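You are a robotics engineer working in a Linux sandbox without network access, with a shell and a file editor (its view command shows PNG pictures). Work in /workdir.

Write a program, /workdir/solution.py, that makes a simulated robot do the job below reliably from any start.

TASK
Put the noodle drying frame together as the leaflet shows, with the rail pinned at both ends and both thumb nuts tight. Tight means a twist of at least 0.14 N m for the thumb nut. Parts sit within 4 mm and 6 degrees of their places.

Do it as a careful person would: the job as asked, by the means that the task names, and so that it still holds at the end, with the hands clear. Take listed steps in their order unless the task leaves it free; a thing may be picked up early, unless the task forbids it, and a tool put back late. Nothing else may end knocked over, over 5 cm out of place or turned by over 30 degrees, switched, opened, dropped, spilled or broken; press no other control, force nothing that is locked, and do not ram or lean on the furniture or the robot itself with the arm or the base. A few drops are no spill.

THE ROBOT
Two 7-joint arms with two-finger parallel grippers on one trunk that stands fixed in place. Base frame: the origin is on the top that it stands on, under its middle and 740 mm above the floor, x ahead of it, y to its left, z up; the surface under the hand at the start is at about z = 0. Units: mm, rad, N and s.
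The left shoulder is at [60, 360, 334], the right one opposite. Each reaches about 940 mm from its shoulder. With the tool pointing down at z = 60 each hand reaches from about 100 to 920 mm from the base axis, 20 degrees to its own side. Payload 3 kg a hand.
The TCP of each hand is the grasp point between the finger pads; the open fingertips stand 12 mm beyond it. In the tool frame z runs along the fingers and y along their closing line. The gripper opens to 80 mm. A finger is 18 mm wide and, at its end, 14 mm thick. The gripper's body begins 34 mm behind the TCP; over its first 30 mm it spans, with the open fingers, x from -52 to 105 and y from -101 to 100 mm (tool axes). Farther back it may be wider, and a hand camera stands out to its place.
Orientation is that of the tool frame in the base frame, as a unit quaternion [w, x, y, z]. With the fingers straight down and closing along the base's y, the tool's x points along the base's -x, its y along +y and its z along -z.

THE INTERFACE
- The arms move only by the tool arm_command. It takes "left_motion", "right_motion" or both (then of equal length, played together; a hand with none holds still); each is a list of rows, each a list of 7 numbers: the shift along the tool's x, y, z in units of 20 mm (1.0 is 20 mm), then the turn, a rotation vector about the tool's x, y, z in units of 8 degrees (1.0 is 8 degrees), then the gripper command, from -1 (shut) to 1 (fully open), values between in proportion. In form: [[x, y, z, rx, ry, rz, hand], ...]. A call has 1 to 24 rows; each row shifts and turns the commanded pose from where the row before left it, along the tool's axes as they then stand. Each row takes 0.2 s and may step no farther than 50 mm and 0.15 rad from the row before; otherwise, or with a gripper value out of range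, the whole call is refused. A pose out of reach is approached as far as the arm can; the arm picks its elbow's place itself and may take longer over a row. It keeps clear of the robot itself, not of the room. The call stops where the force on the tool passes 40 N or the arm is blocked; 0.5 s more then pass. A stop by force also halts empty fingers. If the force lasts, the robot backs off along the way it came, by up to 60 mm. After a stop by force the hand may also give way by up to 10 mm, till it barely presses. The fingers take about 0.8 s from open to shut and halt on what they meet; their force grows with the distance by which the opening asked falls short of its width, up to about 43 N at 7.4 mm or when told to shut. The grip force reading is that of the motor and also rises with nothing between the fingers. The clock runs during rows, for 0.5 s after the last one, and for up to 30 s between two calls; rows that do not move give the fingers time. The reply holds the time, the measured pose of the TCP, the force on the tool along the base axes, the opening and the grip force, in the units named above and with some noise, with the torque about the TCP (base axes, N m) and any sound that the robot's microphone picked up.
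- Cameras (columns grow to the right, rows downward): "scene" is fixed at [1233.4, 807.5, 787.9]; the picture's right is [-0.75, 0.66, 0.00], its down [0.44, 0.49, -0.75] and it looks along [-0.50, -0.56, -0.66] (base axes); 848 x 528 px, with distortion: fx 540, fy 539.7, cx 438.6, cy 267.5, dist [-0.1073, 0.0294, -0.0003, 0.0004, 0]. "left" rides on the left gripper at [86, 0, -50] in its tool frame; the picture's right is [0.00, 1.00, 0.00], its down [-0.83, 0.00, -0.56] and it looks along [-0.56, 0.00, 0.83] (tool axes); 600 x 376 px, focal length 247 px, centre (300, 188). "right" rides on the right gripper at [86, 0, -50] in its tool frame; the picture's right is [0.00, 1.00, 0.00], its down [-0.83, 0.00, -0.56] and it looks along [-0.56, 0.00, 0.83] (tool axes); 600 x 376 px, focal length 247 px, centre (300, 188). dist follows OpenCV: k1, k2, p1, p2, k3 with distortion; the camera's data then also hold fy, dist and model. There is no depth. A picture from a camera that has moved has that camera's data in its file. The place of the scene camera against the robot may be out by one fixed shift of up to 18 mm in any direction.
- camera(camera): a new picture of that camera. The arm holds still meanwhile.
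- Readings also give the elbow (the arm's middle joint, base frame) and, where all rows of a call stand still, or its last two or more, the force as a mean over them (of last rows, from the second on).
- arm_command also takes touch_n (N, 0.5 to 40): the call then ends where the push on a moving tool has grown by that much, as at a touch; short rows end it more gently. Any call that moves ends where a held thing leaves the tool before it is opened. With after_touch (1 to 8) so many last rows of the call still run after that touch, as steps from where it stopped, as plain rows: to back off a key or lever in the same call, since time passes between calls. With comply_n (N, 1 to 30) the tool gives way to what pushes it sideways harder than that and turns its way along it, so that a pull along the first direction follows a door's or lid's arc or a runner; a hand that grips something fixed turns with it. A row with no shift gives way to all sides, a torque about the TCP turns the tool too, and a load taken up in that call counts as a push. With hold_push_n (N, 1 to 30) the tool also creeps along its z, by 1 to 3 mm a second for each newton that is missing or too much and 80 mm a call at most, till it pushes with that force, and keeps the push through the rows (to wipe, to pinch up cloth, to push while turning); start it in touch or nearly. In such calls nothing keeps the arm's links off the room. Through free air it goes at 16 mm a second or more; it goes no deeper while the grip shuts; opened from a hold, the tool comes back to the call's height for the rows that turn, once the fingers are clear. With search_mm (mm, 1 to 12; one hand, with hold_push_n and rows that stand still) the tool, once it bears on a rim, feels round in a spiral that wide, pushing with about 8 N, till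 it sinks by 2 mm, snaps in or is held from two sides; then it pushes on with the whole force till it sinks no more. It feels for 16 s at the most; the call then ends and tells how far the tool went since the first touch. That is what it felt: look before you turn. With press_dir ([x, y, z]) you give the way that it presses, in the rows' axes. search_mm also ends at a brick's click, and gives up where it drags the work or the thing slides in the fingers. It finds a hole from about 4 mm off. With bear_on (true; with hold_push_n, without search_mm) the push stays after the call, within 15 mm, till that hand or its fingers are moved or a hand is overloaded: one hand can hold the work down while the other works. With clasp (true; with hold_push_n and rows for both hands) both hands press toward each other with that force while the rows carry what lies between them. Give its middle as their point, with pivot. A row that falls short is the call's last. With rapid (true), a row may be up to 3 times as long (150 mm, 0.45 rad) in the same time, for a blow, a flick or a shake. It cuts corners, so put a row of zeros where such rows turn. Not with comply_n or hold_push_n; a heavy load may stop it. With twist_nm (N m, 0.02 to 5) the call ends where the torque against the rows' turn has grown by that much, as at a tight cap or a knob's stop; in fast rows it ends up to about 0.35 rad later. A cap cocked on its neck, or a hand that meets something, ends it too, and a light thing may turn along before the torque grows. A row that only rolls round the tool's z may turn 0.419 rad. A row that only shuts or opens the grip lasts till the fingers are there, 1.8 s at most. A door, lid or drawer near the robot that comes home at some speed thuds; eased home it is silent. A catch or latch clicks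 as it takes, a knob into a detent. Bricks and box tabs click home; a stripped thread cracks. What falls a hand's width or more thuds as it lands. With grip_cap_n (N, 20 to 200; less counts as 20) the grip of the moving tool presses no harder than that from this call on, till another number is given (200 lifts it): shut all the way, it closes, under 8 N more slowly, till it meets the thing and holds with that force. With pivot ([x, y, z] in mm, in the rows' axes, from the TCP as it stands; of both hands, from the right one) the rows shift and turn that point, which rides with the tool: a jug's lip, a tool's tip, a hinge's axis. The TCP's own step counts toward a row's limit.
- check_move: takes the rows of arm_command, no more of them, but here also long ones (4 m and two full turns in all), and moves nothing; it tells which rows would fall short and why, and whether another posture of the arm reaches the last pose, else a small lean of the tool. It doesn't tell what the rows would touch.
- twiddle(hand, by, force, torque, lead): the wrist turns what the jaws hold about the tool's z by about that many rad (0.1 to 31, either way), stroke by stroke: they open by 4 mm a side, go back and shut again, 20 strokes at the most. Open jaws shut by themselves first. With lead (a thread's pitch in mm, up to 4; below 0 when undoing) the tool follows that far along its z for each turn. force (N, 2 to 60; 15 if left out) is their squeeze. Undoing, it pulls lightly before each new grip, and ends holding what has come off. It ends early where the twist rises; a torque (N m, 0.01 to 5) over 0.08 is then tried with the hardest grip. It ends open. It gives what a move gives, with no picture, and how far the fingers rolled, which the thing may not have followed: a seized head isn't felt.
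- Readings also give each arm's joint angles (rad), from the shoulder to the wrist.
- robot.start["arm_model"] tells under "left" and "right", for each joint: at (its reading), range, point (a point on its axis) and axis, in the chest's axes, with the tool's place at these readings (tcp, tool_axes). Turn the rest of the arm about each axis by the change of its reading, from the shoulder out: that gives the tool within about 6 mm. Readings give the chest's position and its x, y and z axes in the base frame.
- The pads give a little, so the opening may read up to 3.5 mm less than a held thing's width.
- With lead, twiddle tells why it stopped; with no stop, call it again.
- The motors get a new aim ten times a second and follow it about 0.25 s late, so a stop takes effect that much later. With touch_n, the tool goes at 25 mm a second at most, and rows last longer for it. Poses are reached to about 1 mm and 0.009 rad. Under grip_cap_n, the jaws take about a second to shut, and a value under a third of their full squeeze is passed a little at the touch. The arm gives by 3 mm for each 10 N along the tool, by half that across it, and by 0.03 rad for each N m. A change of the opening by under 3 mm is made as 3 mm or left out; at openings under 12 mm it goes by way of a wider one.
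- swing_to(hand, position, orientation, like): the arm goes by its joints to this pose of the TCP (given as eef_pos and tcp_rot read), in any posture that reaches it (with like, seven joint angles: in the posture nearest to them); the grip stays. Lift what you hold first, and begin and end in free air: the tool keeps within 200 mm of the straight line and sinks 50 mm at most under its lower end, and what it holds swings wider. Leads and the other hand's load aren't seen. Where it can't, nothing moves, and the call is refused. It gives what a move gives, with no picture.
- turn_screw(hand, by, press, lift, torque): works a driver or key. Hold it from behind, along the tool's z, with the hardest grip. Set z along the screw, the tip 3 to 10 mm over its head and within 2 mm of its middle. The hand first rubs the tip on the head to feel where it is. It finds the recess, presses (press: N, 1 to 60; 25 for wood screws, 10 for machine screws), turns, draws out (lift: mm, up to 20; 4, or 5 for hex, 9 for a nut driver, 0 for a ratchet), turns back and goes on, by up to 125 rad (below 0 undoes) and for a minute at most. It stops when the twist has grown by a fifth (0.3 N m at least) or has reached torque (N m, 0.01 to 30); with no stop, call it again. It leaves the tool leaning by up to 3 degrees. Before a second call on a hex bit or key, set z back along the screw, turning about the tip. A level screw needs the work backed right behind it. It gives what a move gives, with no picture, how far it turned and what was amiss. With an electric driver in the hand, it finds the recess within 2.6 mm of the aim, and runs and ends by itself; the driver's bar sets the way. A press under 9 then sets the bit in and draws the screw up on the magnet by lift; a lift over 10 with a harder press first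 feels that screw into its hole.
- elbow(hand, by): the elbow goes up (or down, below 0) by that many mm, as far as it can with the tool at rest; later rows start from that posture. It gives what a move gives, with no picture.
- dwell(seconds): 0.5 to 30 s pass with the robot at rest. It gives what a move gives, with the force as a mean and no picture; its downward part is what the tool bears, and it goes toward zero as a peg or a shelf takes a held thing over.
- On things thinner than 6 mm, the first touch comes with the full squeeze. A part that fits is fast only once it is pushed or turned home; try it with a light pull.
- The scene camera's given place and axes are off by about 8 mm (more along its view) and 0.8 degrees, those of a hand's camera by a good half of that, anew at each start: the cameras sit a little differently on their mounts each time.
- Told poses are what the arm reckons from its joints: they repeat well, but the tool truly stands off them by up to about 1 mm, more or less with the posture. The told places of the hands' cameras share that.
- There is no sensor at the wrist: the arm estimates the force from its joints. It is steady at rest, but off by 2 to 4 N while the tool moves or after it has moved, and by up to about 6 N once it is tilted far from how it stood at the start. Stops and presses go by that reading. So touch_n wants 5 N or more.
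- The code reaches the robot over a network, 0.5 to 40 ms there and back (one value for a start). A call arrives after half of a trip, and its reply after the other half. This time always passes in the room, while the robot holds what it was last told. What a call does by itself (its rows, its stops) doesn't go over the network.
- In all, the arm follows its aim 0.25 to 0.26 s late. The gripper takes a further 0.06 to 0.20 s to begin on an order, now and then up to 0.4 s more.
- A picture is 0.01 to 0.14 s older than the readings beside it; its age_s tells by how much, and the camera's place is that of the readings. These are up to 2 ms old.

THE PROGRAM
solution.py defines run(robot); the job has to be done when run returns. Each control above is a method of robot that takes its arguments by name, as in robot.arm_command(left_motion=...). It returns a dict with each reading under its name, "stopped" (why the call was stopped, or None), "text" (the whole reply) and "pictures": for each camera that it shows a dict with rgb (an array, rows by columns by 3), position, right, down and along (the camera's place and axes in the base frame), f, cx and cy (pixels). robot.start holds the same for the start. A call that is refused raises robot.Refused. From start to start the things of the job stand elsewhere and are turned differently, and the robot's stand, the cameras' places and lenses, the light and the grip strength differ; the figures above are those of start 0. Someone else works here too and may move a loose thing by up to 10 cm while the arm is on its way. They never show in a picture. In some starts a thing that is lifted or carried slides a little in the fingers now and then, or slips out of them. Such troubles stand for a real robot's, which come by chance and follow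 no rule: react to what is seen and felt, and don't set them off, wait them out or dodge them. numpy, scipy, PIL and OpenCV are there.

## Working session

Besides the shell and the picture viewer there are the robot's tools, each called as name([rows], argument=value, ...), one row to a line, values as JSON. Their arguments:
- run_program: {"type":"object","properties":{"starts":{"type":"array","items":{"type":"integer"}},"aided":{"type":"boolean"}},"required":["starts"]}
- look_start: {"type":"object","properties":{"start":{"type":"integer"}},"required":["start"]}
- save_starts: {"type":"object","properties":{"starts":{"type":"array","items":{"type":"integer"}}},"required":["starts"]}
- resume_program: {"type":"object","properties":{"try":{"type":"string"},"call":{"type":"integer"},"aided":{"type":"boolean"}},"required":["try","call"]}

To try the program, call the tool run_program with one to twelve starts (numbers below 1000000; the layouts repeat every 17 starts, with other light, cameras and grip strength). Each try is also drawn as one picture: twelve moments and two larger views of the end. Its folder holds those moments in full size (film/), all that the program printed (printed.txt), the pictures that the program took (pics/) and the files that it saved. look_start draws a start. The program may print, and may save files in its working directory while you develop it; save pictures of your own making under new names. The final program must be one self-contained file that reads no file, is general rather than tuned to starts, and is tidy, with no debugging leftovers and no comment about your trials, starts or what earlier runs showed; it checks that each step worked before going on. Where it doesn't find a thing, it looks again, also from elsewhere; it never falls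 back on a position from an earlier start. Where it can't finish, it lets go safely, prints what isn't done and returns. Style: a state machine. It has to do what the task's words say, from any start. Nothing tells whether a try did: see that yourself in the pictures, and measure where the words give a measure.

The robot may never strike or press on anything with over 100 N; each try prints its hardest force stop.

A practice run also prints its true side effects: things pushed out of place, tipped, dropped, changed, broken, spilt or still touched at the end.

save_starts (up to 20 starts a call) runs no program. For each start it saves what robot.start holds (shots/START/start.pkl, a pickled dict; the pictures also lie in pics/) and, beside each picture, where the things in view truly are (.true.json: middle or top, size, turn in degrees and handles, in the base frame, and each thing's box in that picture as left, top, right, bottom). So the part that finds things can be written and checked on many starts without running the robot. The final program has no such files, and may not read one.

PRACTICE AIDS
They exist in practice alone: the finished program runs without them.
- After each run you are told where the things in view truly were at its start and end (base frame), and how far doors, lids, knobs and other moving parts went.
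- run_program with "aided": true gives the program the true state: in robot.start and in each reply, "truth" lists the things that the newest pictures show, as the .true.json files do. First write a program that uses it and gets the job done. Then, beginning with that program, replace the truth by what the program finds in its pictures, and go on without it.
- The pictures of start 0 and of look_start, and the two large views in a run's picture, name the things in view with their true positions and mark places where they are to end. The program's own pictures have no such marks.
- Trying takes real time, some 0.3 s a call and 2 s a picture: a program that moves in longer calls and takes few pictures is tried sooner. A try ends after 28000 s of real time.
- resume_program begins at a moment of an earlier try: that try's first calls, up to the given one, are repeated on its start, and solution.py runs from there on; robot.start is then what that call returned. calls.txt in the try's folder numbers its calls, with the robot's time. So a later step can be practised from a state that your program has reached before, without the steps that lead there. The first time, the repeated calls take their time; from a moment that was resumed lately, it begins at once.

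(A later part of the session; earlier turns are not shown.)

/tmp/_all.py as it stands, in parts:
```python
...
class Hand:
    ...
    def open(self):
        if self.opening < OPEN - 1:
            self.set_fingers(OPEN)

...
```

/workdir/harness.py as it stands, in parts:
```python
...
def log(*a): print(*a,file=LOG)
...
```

View /workdir/runs/041_start100/film.png

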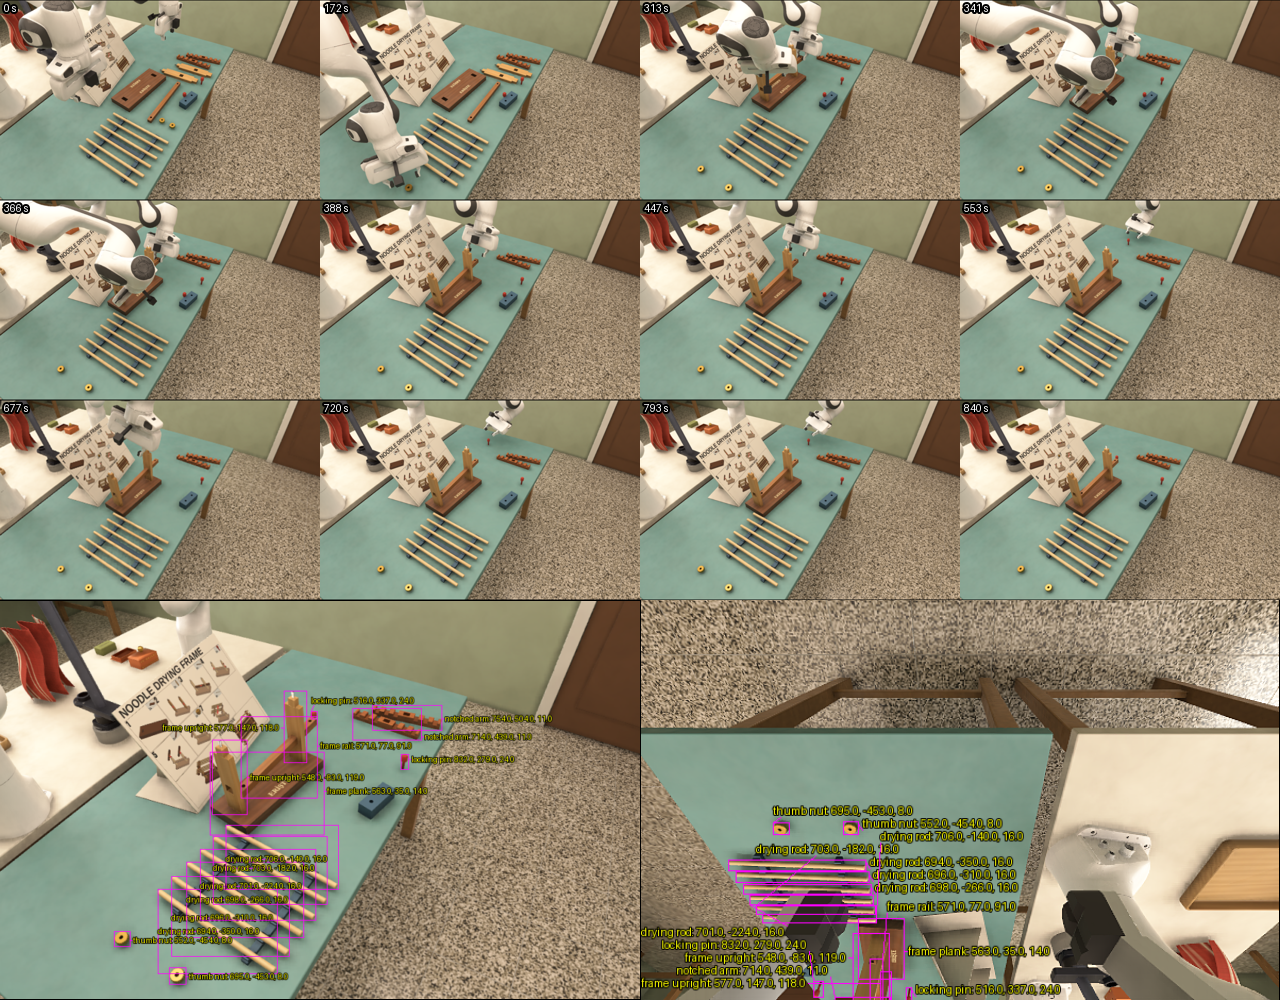

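```bash
cd /workdir && sed -n 246,262p runs/041_start100/log.txt | cut -c1-180; sed -n 334,356p runs/041_start100/log.txt | cut -c1-180;  sed -n 414,462p runs/041_start100/log.txt | cut -c1-180; cat sv.py; grep -n "def camera" -A16 harness.py; grep -n "def truths" -A8 harness.py
```

```text
STATE join
#151 camera left
   = v036l
  grip rail 0.86 39
#152 t=280.1 swing l [706.9, 377.8, 177.1] F[1.0, -0.6, 2.1] gap 19.9 {'dq': 0.024} 
#153 t=281.2 swing l [623.4, 527.3, 280.1] F[0.2, 1.2, 1.4] gap 19.9 {'dq': 0.01} 
#154 t=282.4 swing l [623.3, 527.4, 105.6] F[1.4, 1.1, 2.8] gap 19.9 {'dq': 0.016} 
#155 t=283.9 swing r [606.6, -476.6, 327.7] F[-0.3, -1.1, 0.8] gap 79.8 {'dq': 0.045} 
#156 t=285.2 swing r [646.6, -66.2, 242.4] F[0.7, -2.0, -0.5] gap 79.8 {'dq': 0.015} 
#157 camera left
   = v037l
#158 camera right
   = v038r
#159 camera scene
   = v039s
  grip rail 0.86 110
  fit plank 0.97/268 upright 0.85/129,0.92/160 rail 0.85/125
#188 t=301.4 arm_c l [598.2, 332.4, 105.5] F[0.3, 1.6, 2.7] gap 19.9 {'rows': 8} 
#189 camera left
   = v061l
#190 camera right
   = v062r
#191 camera scene
   = v063s
  grip rail 0.85 107
  fit plank 0.97/326 upright 0.87/107,0.93/158 rail 0.83/127
  look tip [35.27 -1.36  0.98] w1 [-1.71  0.83] inhand [-123.9     0.66   65.81   -0.34 -154.75   -0.23] plank [567.93  77.12   0.2    0.02   0.01  82.91]
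#192 t=304.2 arm_c l [590.4, 280.6, 106.0] F[1.9, 1.8, 1.8] gap 19.9 {'rows': 8} 
#193 camera left
   = v064l
#194 camera right
   = v065r
#195 camera scene
   = v066s
  grip rail 0.81 108
  fit plank 0.98/350 upright 0.88/119,0.91/159 rail 0.78/130
  look tip [87.82 -1.96  0.19] w1 [-2.84  0.92] inhand [-123.95    0.07   66.42   -0.08 -154.53   -0.35] plank [567.97  77.03  -0.03   0.     0.01  82.93]
#196 t=306.1 arm_c l [588.1, 266.8, 106.2] F[0.7, 1.5, 2.1] gap 19.9 {'rows': 3} 
#197 camera left
   = v067l
#220 t=316.4 arm_c l [588.8, 266.0, 105.1] F[1.4, 1.4, 3.4] gap 19.9 {'rows': 3} 
#221 camera left
   = v085l
#222 camera right
   = v086r
#223 camera scene
   = v087s
  grip rail 0.86 105
  fit plank 0.98/361 upright 0.87/133,0.92/158 rail 0.85/122
  look tip [102.08   0.55  -0.21] w1 [-2.23  0.11] inhand [-123.56   -0.46   66.83    0.1  -154.34   -0.8 ] plank [567.84  76.75   0.16   0.     0.02  82.96]
#224 t=318.1 arm_c l [586.6, 250.4, 105.6] F[2.0, 4.4, 2.5] gap 19.9 {'rows': 4} 
#225 camera left
   = v088l
#226 camera right
   = v089r
#227 camera scene
   = v090s
  grip rail 0.84 99
SHIFTED plank [567.16  74.13  -0.03   0.01   0.01  83.16] [566.32  68.09  -0.14   0.     0.03  83.09] 459 617
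SHIFTED upright [-116.25    0.17   28.05    0.14    0.68   -0.05] [-115.75   -0.03   28.25   -0.65   -2.02   -0.5 ] 617 738
  fit plank 0.98/366 upright 0.88/132,0.91/168 rail 0.87/124
  look tip [109.55   0.62  -0.14] w1 [-1.59  0.43] inhand [-123.46   -0.67   67.23    0.2  -154.2    -0.9 ] plank [566.44  68.33   0.01  -0.     0.05  83.14]
#228 t=320.8 arm_c l [588.6, 271.3, 104.9] F[1.4, -0.3, 2.8] gap 19.9 {'rows': 4} 
#229 t=323.1 swing r [647.8, -70.2, 209.2] F[-0.1, 0.0, 0.0] gap 79.8 {'dq': 0.011} 
#230 t=324.4 swing r [647.2, -80.3, 179.4] F[0.0, -1.9, 1.2] gap 79.8 {'dq': 0.029} 
#231 t=325.4 arm_c l [588.9, 271.7, 104.5] F[0.7, 0.2, 2.4] gap 19.9 {'rows': 2} 
#232 camera left
   = v091l
#233 camera right
   = v092r
#234 camera scene
   = v093s
  grip rail 0.84 134
SHIFTED upright [-115.99   -0.07   28.18    0.05   -2.34    1.38] [-115.57   -0.01   28.41   -0.37    0.18    0.1 ] 710 815
  fit plank 0.99/368 upright 0.84/194,0.96/154 rail 0.85/160
  look tip [87.77 -1.43  0.59] w1 [-2.31 -0.11] inhand [-123.37   -1.37   66.91    0.52 -154.29   -1.02] plank [566.2   67.95   0.14   0.02   0.03  83.15]
#235 t=327.6 arm_c l [586.1, 257.7, 105.2] F[0.2, 2.0, 3.7] gap 19.9 {'rows': 3} 
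#236 camera left
   = v094l
#237 camera right
   = v095r
#238 camera scene
   = v096s
  grip rail 0.87 136
  fit plank 0.99/385 upright 0.85/208,0.96/154 rail 0.88/151
  look tip [102.66  -3.06   0.55] w1 [-3.62  0.28] inhand [-123.88   -2.19   67.4     0.96 -154.21   -1.16] plank [566.36  68.12   0.05   0.01   0.01  83.13]
#239 t=329.2 arm_c l [587.2, 272.1, 105.2] F[0.0, -0.5, 2.5] gap 19.9 {'rows': 3} 
#240 camera left
   = v097l
"""sv.py run cols width names... : overlay of the saved state on saved views (name! = no overlay)"""
from dev import *
d=sorted(glob.glob('/workdir/runs/*'+sys.argv[1]) or glob.glob('/workdir/runs/*'+sys.argv[1]+'*'))[-1] if sys.argv[1]!='-' else sorted(glob.glob('/workdir/runs/*'))[-1]
ims=[]
for n in sys.argv[4:]:
    crop=None
    if ':' in n: n,c=n.split(':'); crop=[int(x) for x in c.split(',')]
    f=glob.glob(f'{d}/v{int(n.rstrip("!")):03d}?.pkl')[0]; v,P=withstate(f)
    im=draw(v,[] if n.endswith('!') else [p for p in P if p.kind!='leaflet'],4 if crop else 2,crop); im=fitin(im,int(sys.argv[3])); cv2.putText(im,v.name,(3,14),0,.5,(255,255,0),1); ims.append(im)
save(ims,cols=int(sys.argv[2])); print('ok',d)
81:def truths(robot,*names): return [(t['name'],t['centre'],{k:v for k,v in t.items() if k not in('name','centre','box','size')}) for t in getattr(robot,'lasttruth',[]) if any(n in t['name'] for n in names)]
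82-def six(T): return np.r_[T[:3,3],np.degrees(spin_of(T))].round(2)
83-_oldread=Workplace.read
84-TRACK=[]
85-def _read(self,reply):
86-    _oldread(self,reply); TRACK.append((getattr(self.robot,'n',0),{n:(h.joints,h.gap) for n,h in self.hands.items()}))
87-    if 'leant' in reply.get('text','') or reply.get('stopped'):
88-        for n,h in self.hands.items():
89-            g=h.arm.link_bulk(h.joints).gaps(self.obstacles(),60)
```

```bash
cd /workdir && python3 sv.py 041_start100 3 600 85! 86! 87!:300,100,560,300 94! 95! 96!:300,100,560,300
```

```text
ok /workdir/runs/041_start100
```

View /workdir/v/a.png

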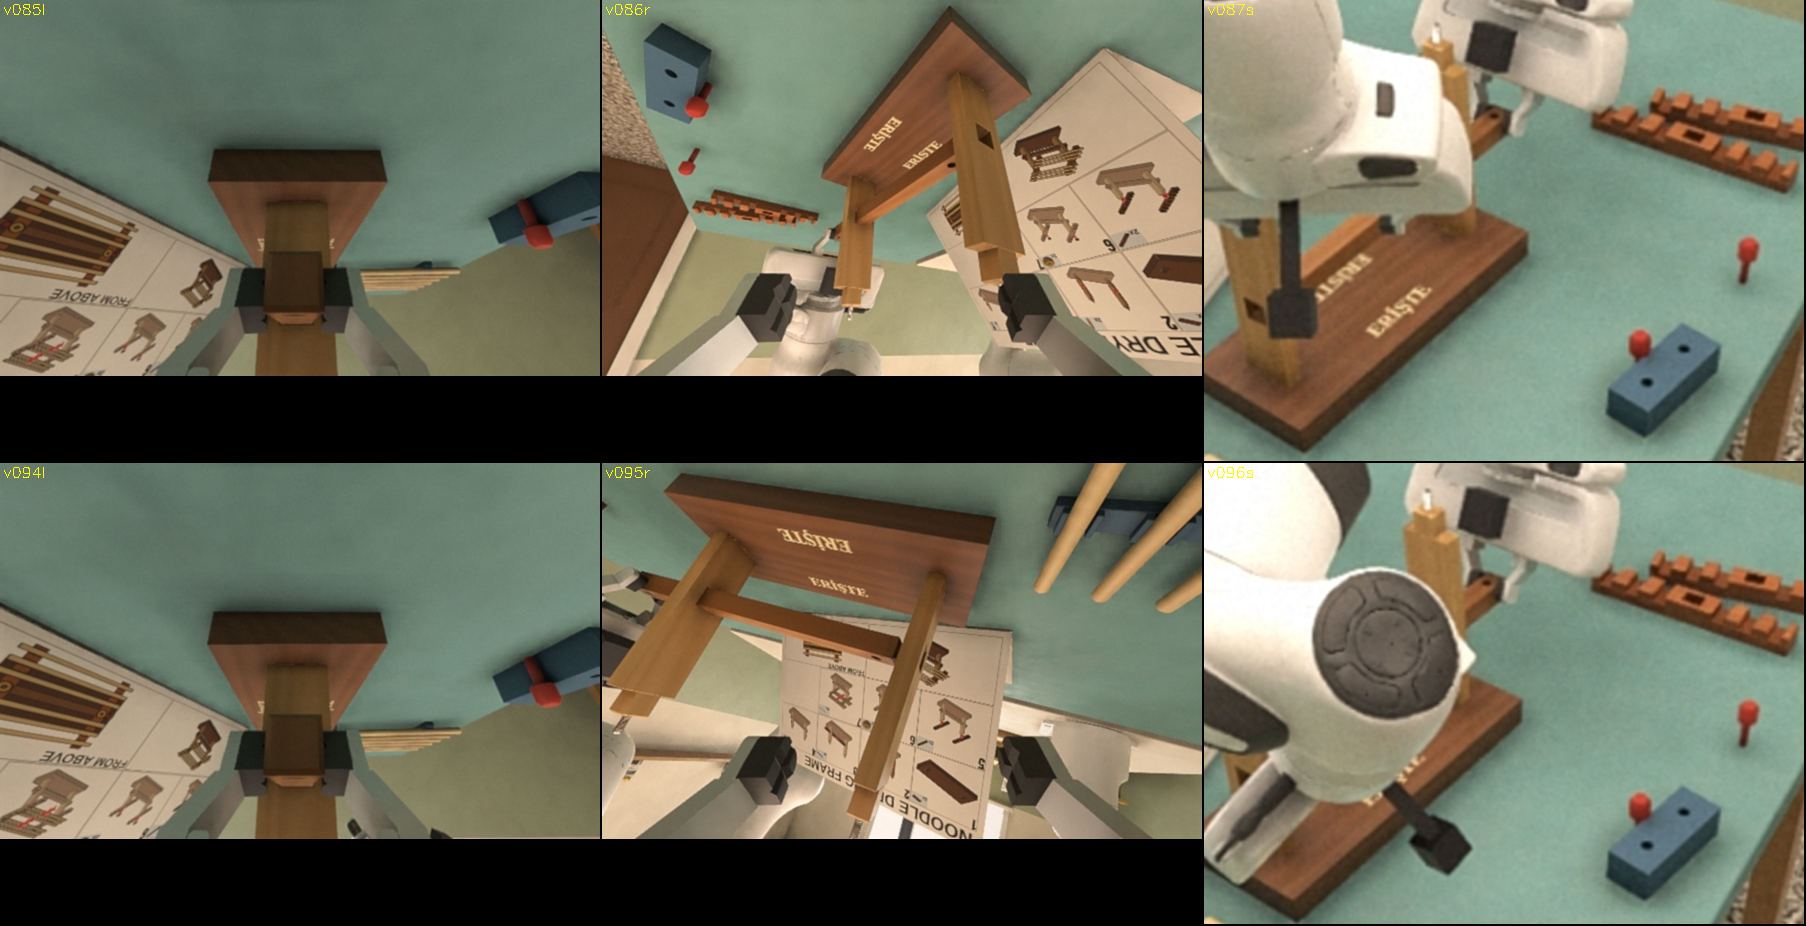

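```bash
cd /workdir && python3 sv.py 041_start100 2 900 86:220,80,440,300 95:60,90,360,260 125:60,90,360,260 124:200,170,400,376
```

```text
ok /workdir/runs/041_start100
```

View /workdir/v/a.png

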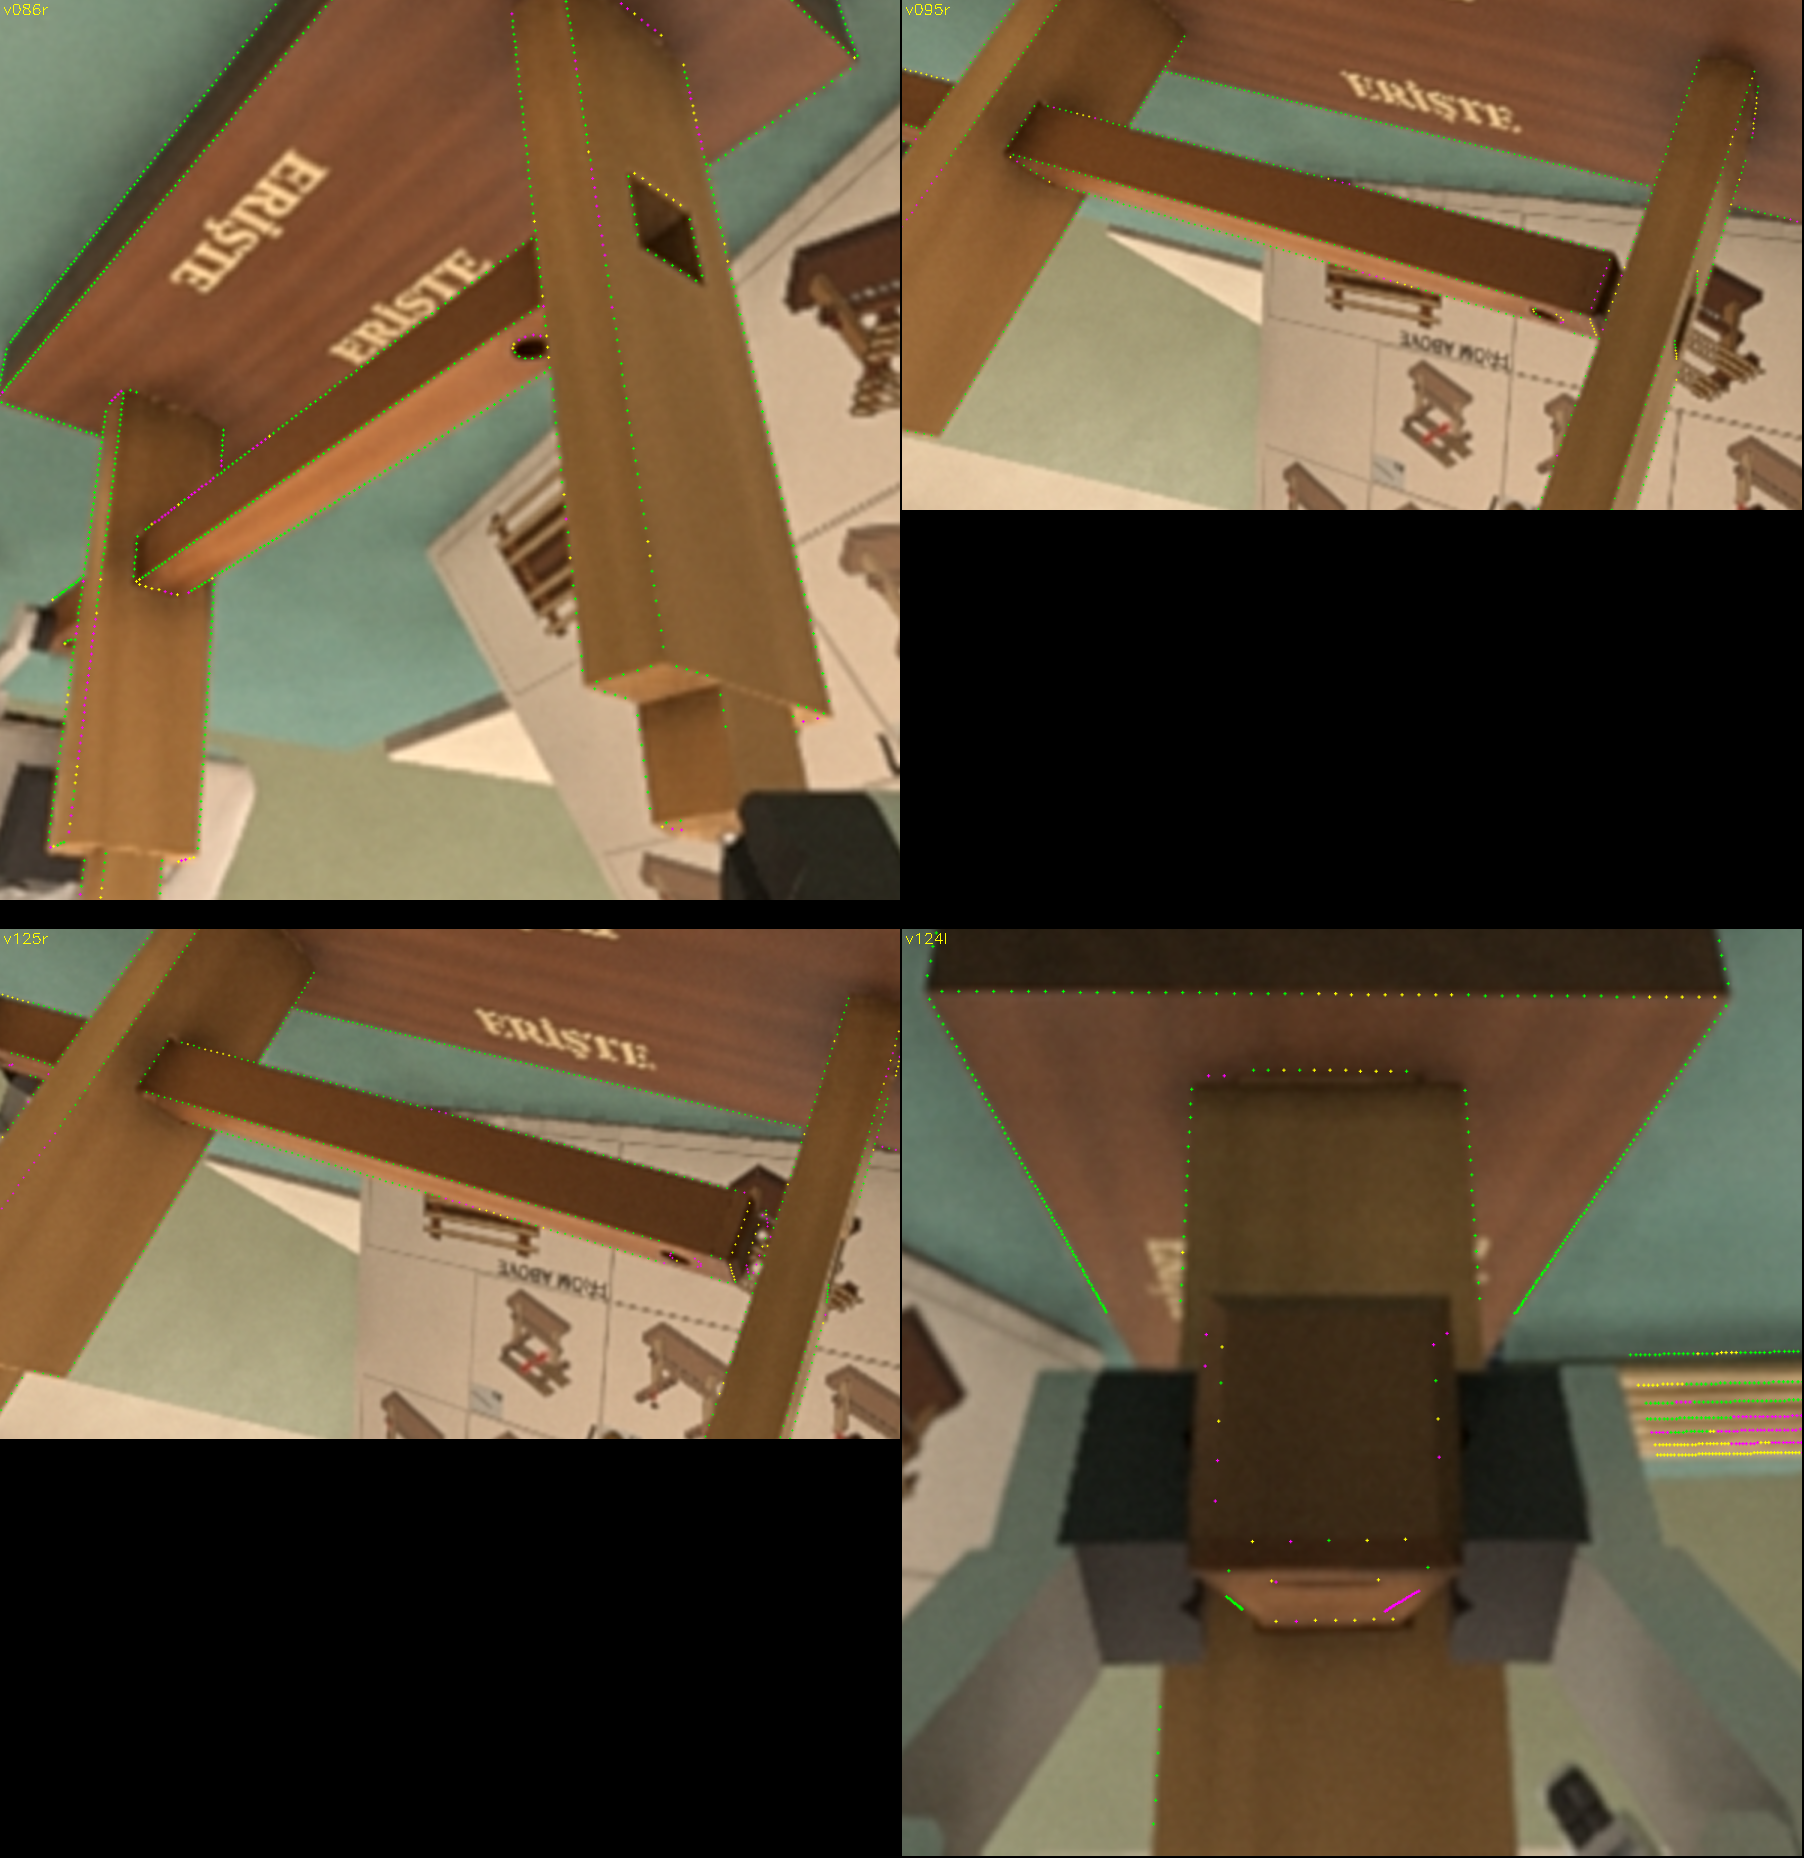

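```bash
cd /workdir && sed -n 1,22p src/b_shapes.py; grep -n "def upright_shape\|def rail_shape" -A16 src/b_shapes.py | head -60; for d in runs/036_* runs/039_* runs/041_*; do python3 - $d <<'E'
import sys,re
L=[l for l in open(sys.argv[1]+'/log.txt') if 'look tip' in l]
R=[[float(x) for x in re.findall(r'-?\d+\.?\d*',l.replace('w1',''))] for l in L]
if R:
    a=[r for r in R if r[0]<-100]; b=[r for r in R if r[0]>80]
    if b: print(sys.argv[1][5:],len(a),len(b),'first',b[0][1:5],'last',b[-1][:5],'yaw',R[0][6],b[-1][6],'plank moved %.1f'%((R[0][11]-R[-1][11])**2+(R[0][12]-R[-1][12])**2)**.5)
E
done
```

```text
# ----------------------------------------------------------------------------
# Models of the parts, each in the axes that it has in the finished frame:
# x along the plank, y across it, z up
# ----------------------------------------------------------------------------

PLANK_TOP = 28.0
POST_X = 116.0           # middle of each upright from the middle of the plank
TENON = 25.0             # length of an upright's lower tenon
WINDOW = 70.0            # height of the rail's window over the lower shoulder
SHOULDER = 170.0         # height of the upper shoulder over the lower one
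NECK_TOP = 190.0         # end of the upper tenon
STUD_TOP = 207.0
RAIL_END = 152.0
PIN_X = 134.0
SHANK = 28.0
ARM_TOP = 22.0
NOTCHES = (-92.0, -62.0, -32.0, 32.0, 62.0, 92.0)
NOTCH_FLOOR = 12.7
ROD_RADIUS = 6.0
NUT_TOP = 16.0


146:def upright_shape():
147-    s, half = Shape("upright", "pale"), 10.6
148-    s.prism(mirrored([(15, -TENON), (15, 0), (23, 0), (23, SHOULDER), (10, SHOULDER), (10, NECK_TOP)]),
149-            (Y, Z, X), -8, 8)
150-    s.prism(rectangle(half, half, 0, WINDOW), (Y, Z, X), -8, 8, hole=True)
151-    s.lathe([(3, NECK_TOP), (3, STUD_TOP), (0, STUD_TOP)])
152-    tenons = (both(8), both(15), (-TENON, 0)), (both(8), both(10), (SHOULDER, NECK_TOP))
153-    s.fill((both(8), both(23), (0, WINDOW - half)), (both(8), both(23), (WINDOW + half, SHOULDER)),
154-           (both(8), (half, 23), (0, SHOULDER)), (both(8), (-23, -half), (0, SHOULDER)), *tenons)
155-    s.hull = Boxes.spanning((both(8), both(23), (0, SHOULDER)), *tenons,
156-                            (both(3), both(3), (NECK_TOP, STUD_TOP)))
157-    return s
158-
159-
160:def rail_shape():
161-    s, body, tip = Shape("rail", "brown"), RAIL_END - 4, 8.4
162-    for a, b in itertools.product(both(1), both(1)):
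163-        s.edge((-body, 10 * a, 10 * b), (body, 10 * a, 10 * b), a * Y, b * Z)
164-        for u, v in ((Y, Z), (Z, Y)):
165-            taper = b * u + 0.4 * a * X
166-            for x, half, neighbour in ((RAIL_END, tip, a * X), (body, 10, b * u)):
167-                middle = a * x * X + half * b * u
168-                s.edge(middle - half * v, middle + half * v, neighbour, taper)
169-        s.ring(shift(a * PIN_X, 0, 10 * b), 4.6, (0, b), (0, b))
170-    s.fill((both(body), both(10), both(10)), (both(RAIL_END), both(tip), both(tip)))
171-    s.hull = Boxes.spanning((both(RAIL_END), both(10), both(10)))
172-    return s
173-
174-
175-def arm_shape():
176-    s, half, bevel = Shape("arm", "brown"), 6.6, 2.0
036_start70 4 3 first [-0.06, 0.72, 1.55, 0.21] last [118.11, -0.51, 0.7, 0.54, 0.32] yaw -0.19 -0.1 plank moved 0.5
036_start71 4 9 first [-0.26, 0.93, 0.87, 0.77] last [118.91, -0.33, 0.56, -1.33, 0.41] yaw 0.57 0.49 plank moved 0.7
036_start72 8 7 first [1.88, -2.61, 1.82, 1.5] last [119.85, 0.65, 0.17, 2.13, 1.48] yaw 0.49 1.1 plank moved 0.5
036_start75 6 3 first [-1.47, -0.33, -1.28, 1.33] last [119.36, 0.13, 0.16, -1.71, 2.15] yaw 0.22 -0.21 plank moved 0.4
036_start76 6 7 first [-0.39, -0.34, -0.55, 1.64] last [116.69, 1.15, 0.87, 0.55, 2.66] yaw 0.64 0.71 plank moved 2.1
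036_start77 4 5 first [-1.45, 0.0, -3.27, 1.39] last [119.28, 0.19, 0.05, -2.94, 0.98] yaw 0.77 0.36 plank moved 0.5
036_start78 4 7 first [-1.47, -0.51, -1.14, 0.32] last [117.48, 0.56, 0.44, 0.05, 0.55] yaw -0.24 -0.37 plank moved 1.6
036_start79 4 3 first [-0.78, 0.98, -1.96, 0.63] last [119.96, -0.02, 0.18, -1.84, 0.72] yaw 0.04 -0.25 plank moved 0.5
036_start80 4 21 first [1.04, 0.34, 1.75, 0.98] last [118.1, 2.21, -0.96, 0.09, -0.55] yaw -0.22 2.1 plank moved 16.7
036_start81 8 3 first [0.52, 0.6, 1.57, 0.32] last [119.23, -0.11, -1.29, 0.93, -0.26] yaw -0.43 -0.17 plank moved 0.1
036_start83 6 7 first [-1.87, -0.7, -3.25, 1.03] last [117.5, 0.52, 0.84, -3.1, 1.11] yaw 0.92 0.58 plank moved 0.7
036_start84 4 10 first [-1.12, -1.23, -2.88, 1.46] last [117.63, 1.07, -1.28, -0.87, 1.2] yaw 0.44 1.47 plank moved 6.6
039_start85 4 3 first [-0.23, -0.74, 0.51, -0.27] last [118.27, -0.16, -0.49, 0.61, -0.05] yaw -0.05 -0.55 plank moved 1.0
039_start86 6 10 first [-0.45, 0.47, 0.8, 1.22] last [115.94, 0.28, 1.01, 2.37, 2.43] yaw 0.76 0.04 plank moved 3.7
039_start88 6 5 first [0.8, -1.09, 1.7, 0.13] last [116.77, 0.62, -0.36, 2.16, 0.53] yaw -0.08 0.56 plank moved 0.6
039_start89 4 12 first [0.76, -0.69, 0.76, -0.29] last [119.0, 0.44, 0.45, 2.26, 0.59] yaw 0.65 0.44 plank moved 9.6
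039_start90 6 9 first [-1.45, -0.72, -1.48, 0.02] last [118.73, -0.12, 0.63, -1.18, 0.22] yaw 0.32 0.68 plank moved 0.4
039_start91 6 3 first [1.71, -1.07, 2.74, 1.1] last [118.74, 0.61, -0.99, 2.45, 2.34] yaw 0.11 0.58 plank moved 1.0
039_start92 4 3 first [0.66, 0.29, 3.05, 0.04] last [117.11, 0.52, 0.23, 2.86, 0.17] yaw 0.02 -0.53 plank moved 0.2
039_start94 6 3 first [0.2, 0.53, -1.1, 0.58] last [118.85, -0.23, 0.12, -1.85, 1.12] yaw 1.98 0.31 plank moved 0.5
039_start96 4 7 first [0.67, -1.56, 0.55, 0.19] last [119.31, -0.65, 0.51, 0.69, -0.08] yaw 0.27 0.18 plank moved 0.3
039_start98 6 3 first [0.64, -0.61, -1.0, 0.42] last [119.63, 0.58, -0.49, -1.31, 0.11] yaw 0.38 0.65 plank moved 0.3
039_start99 4 9 first [-0.98, -0.53, -1.09, 0.87] last [117.34, -0.34, 0.85, -1.78, 1.35] yaw 0.34 0.54 plank moved 1.5
041_start100 6 35 first [-1.96, 0.19, -2.84, 0.92] last [116.21, 2.7, 0.16, -2.18, -0.46] yaw 0.6 -4.35 plank moved 30.4
041_start101 4 3 first [0.05, -0.42, -1.23, 0.66] last [117.62, 0.09, 0.61, -2.03, 1.06] yaw 0.51 0.66 plank moved 0.7
041_start102 6 9 first [-0.28, 1.25, 1.03, 0.84] last [116.44, 0.12, -0.06, 1.45, 1.37] yaw -0.82 -0.17 plank moved 1.0
041_start103 6 3 first [-1.34, 0.44, 0.31, -0.29] last [117.28, -0.34, -0.26, 0.18, -0.35] yaw -0.11 -0.01 plank moved 0.6
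041_start104 32 9 first [1.03, -0.39, -0.33, 0.15] last [118.19, -0.25, 0.17, -0.32, 0.74] yaw 1.51 -0.41 plank moved 24.0
041_start105 6 5 first [0.32, 0.97, 1.72, 0.87] last [118.29, -0.47, -0.15, 2.25, 1.97] yaw -0.57 -0.43 plank moved 0.6
041_start106 6 3 first [0.25, -0.27, -1.76, 2.05] last [119.21, -0.34, -0.54, -2.4, 2.31] yaw 0.28 0.6 plank moved 0.3
041_start107 6 9 first [-1.75, -1.0, -1.59, -0.51] last [119.78, -0.26, -0.25, -2.25, 0.93] yaw -0.51 -0.36 plank moved 1.1
041_start108 8 3 first [0.72, 0.3, 0.07, 0.54] last [118.31, 0.35, 0.15, -0.83, 0.84] yaw 0.52 0.69 plank moved 1.1
041_start109 6 3 first [1.2, 1.1, 0.89, 0.13] last [117.97, 0.67, -0.09, 0.06, 0.12] yaw -0.17 0.04 plank moved 0.6
041_start110 8 9 first [-2.11, -1.74, -1.31, 1.86] last [119.09, 0.38, 1.3, 0.57, 3.41] yaw 1.03 0.87 plank moved 2.1
041_start112 4 3 first [-0.26, 0.95, -0.67, 0.91] last [118.05, 0.23, 0.06, -1.35, 1.88] yaw -0.53 -0.04 plank moved 0.4
```

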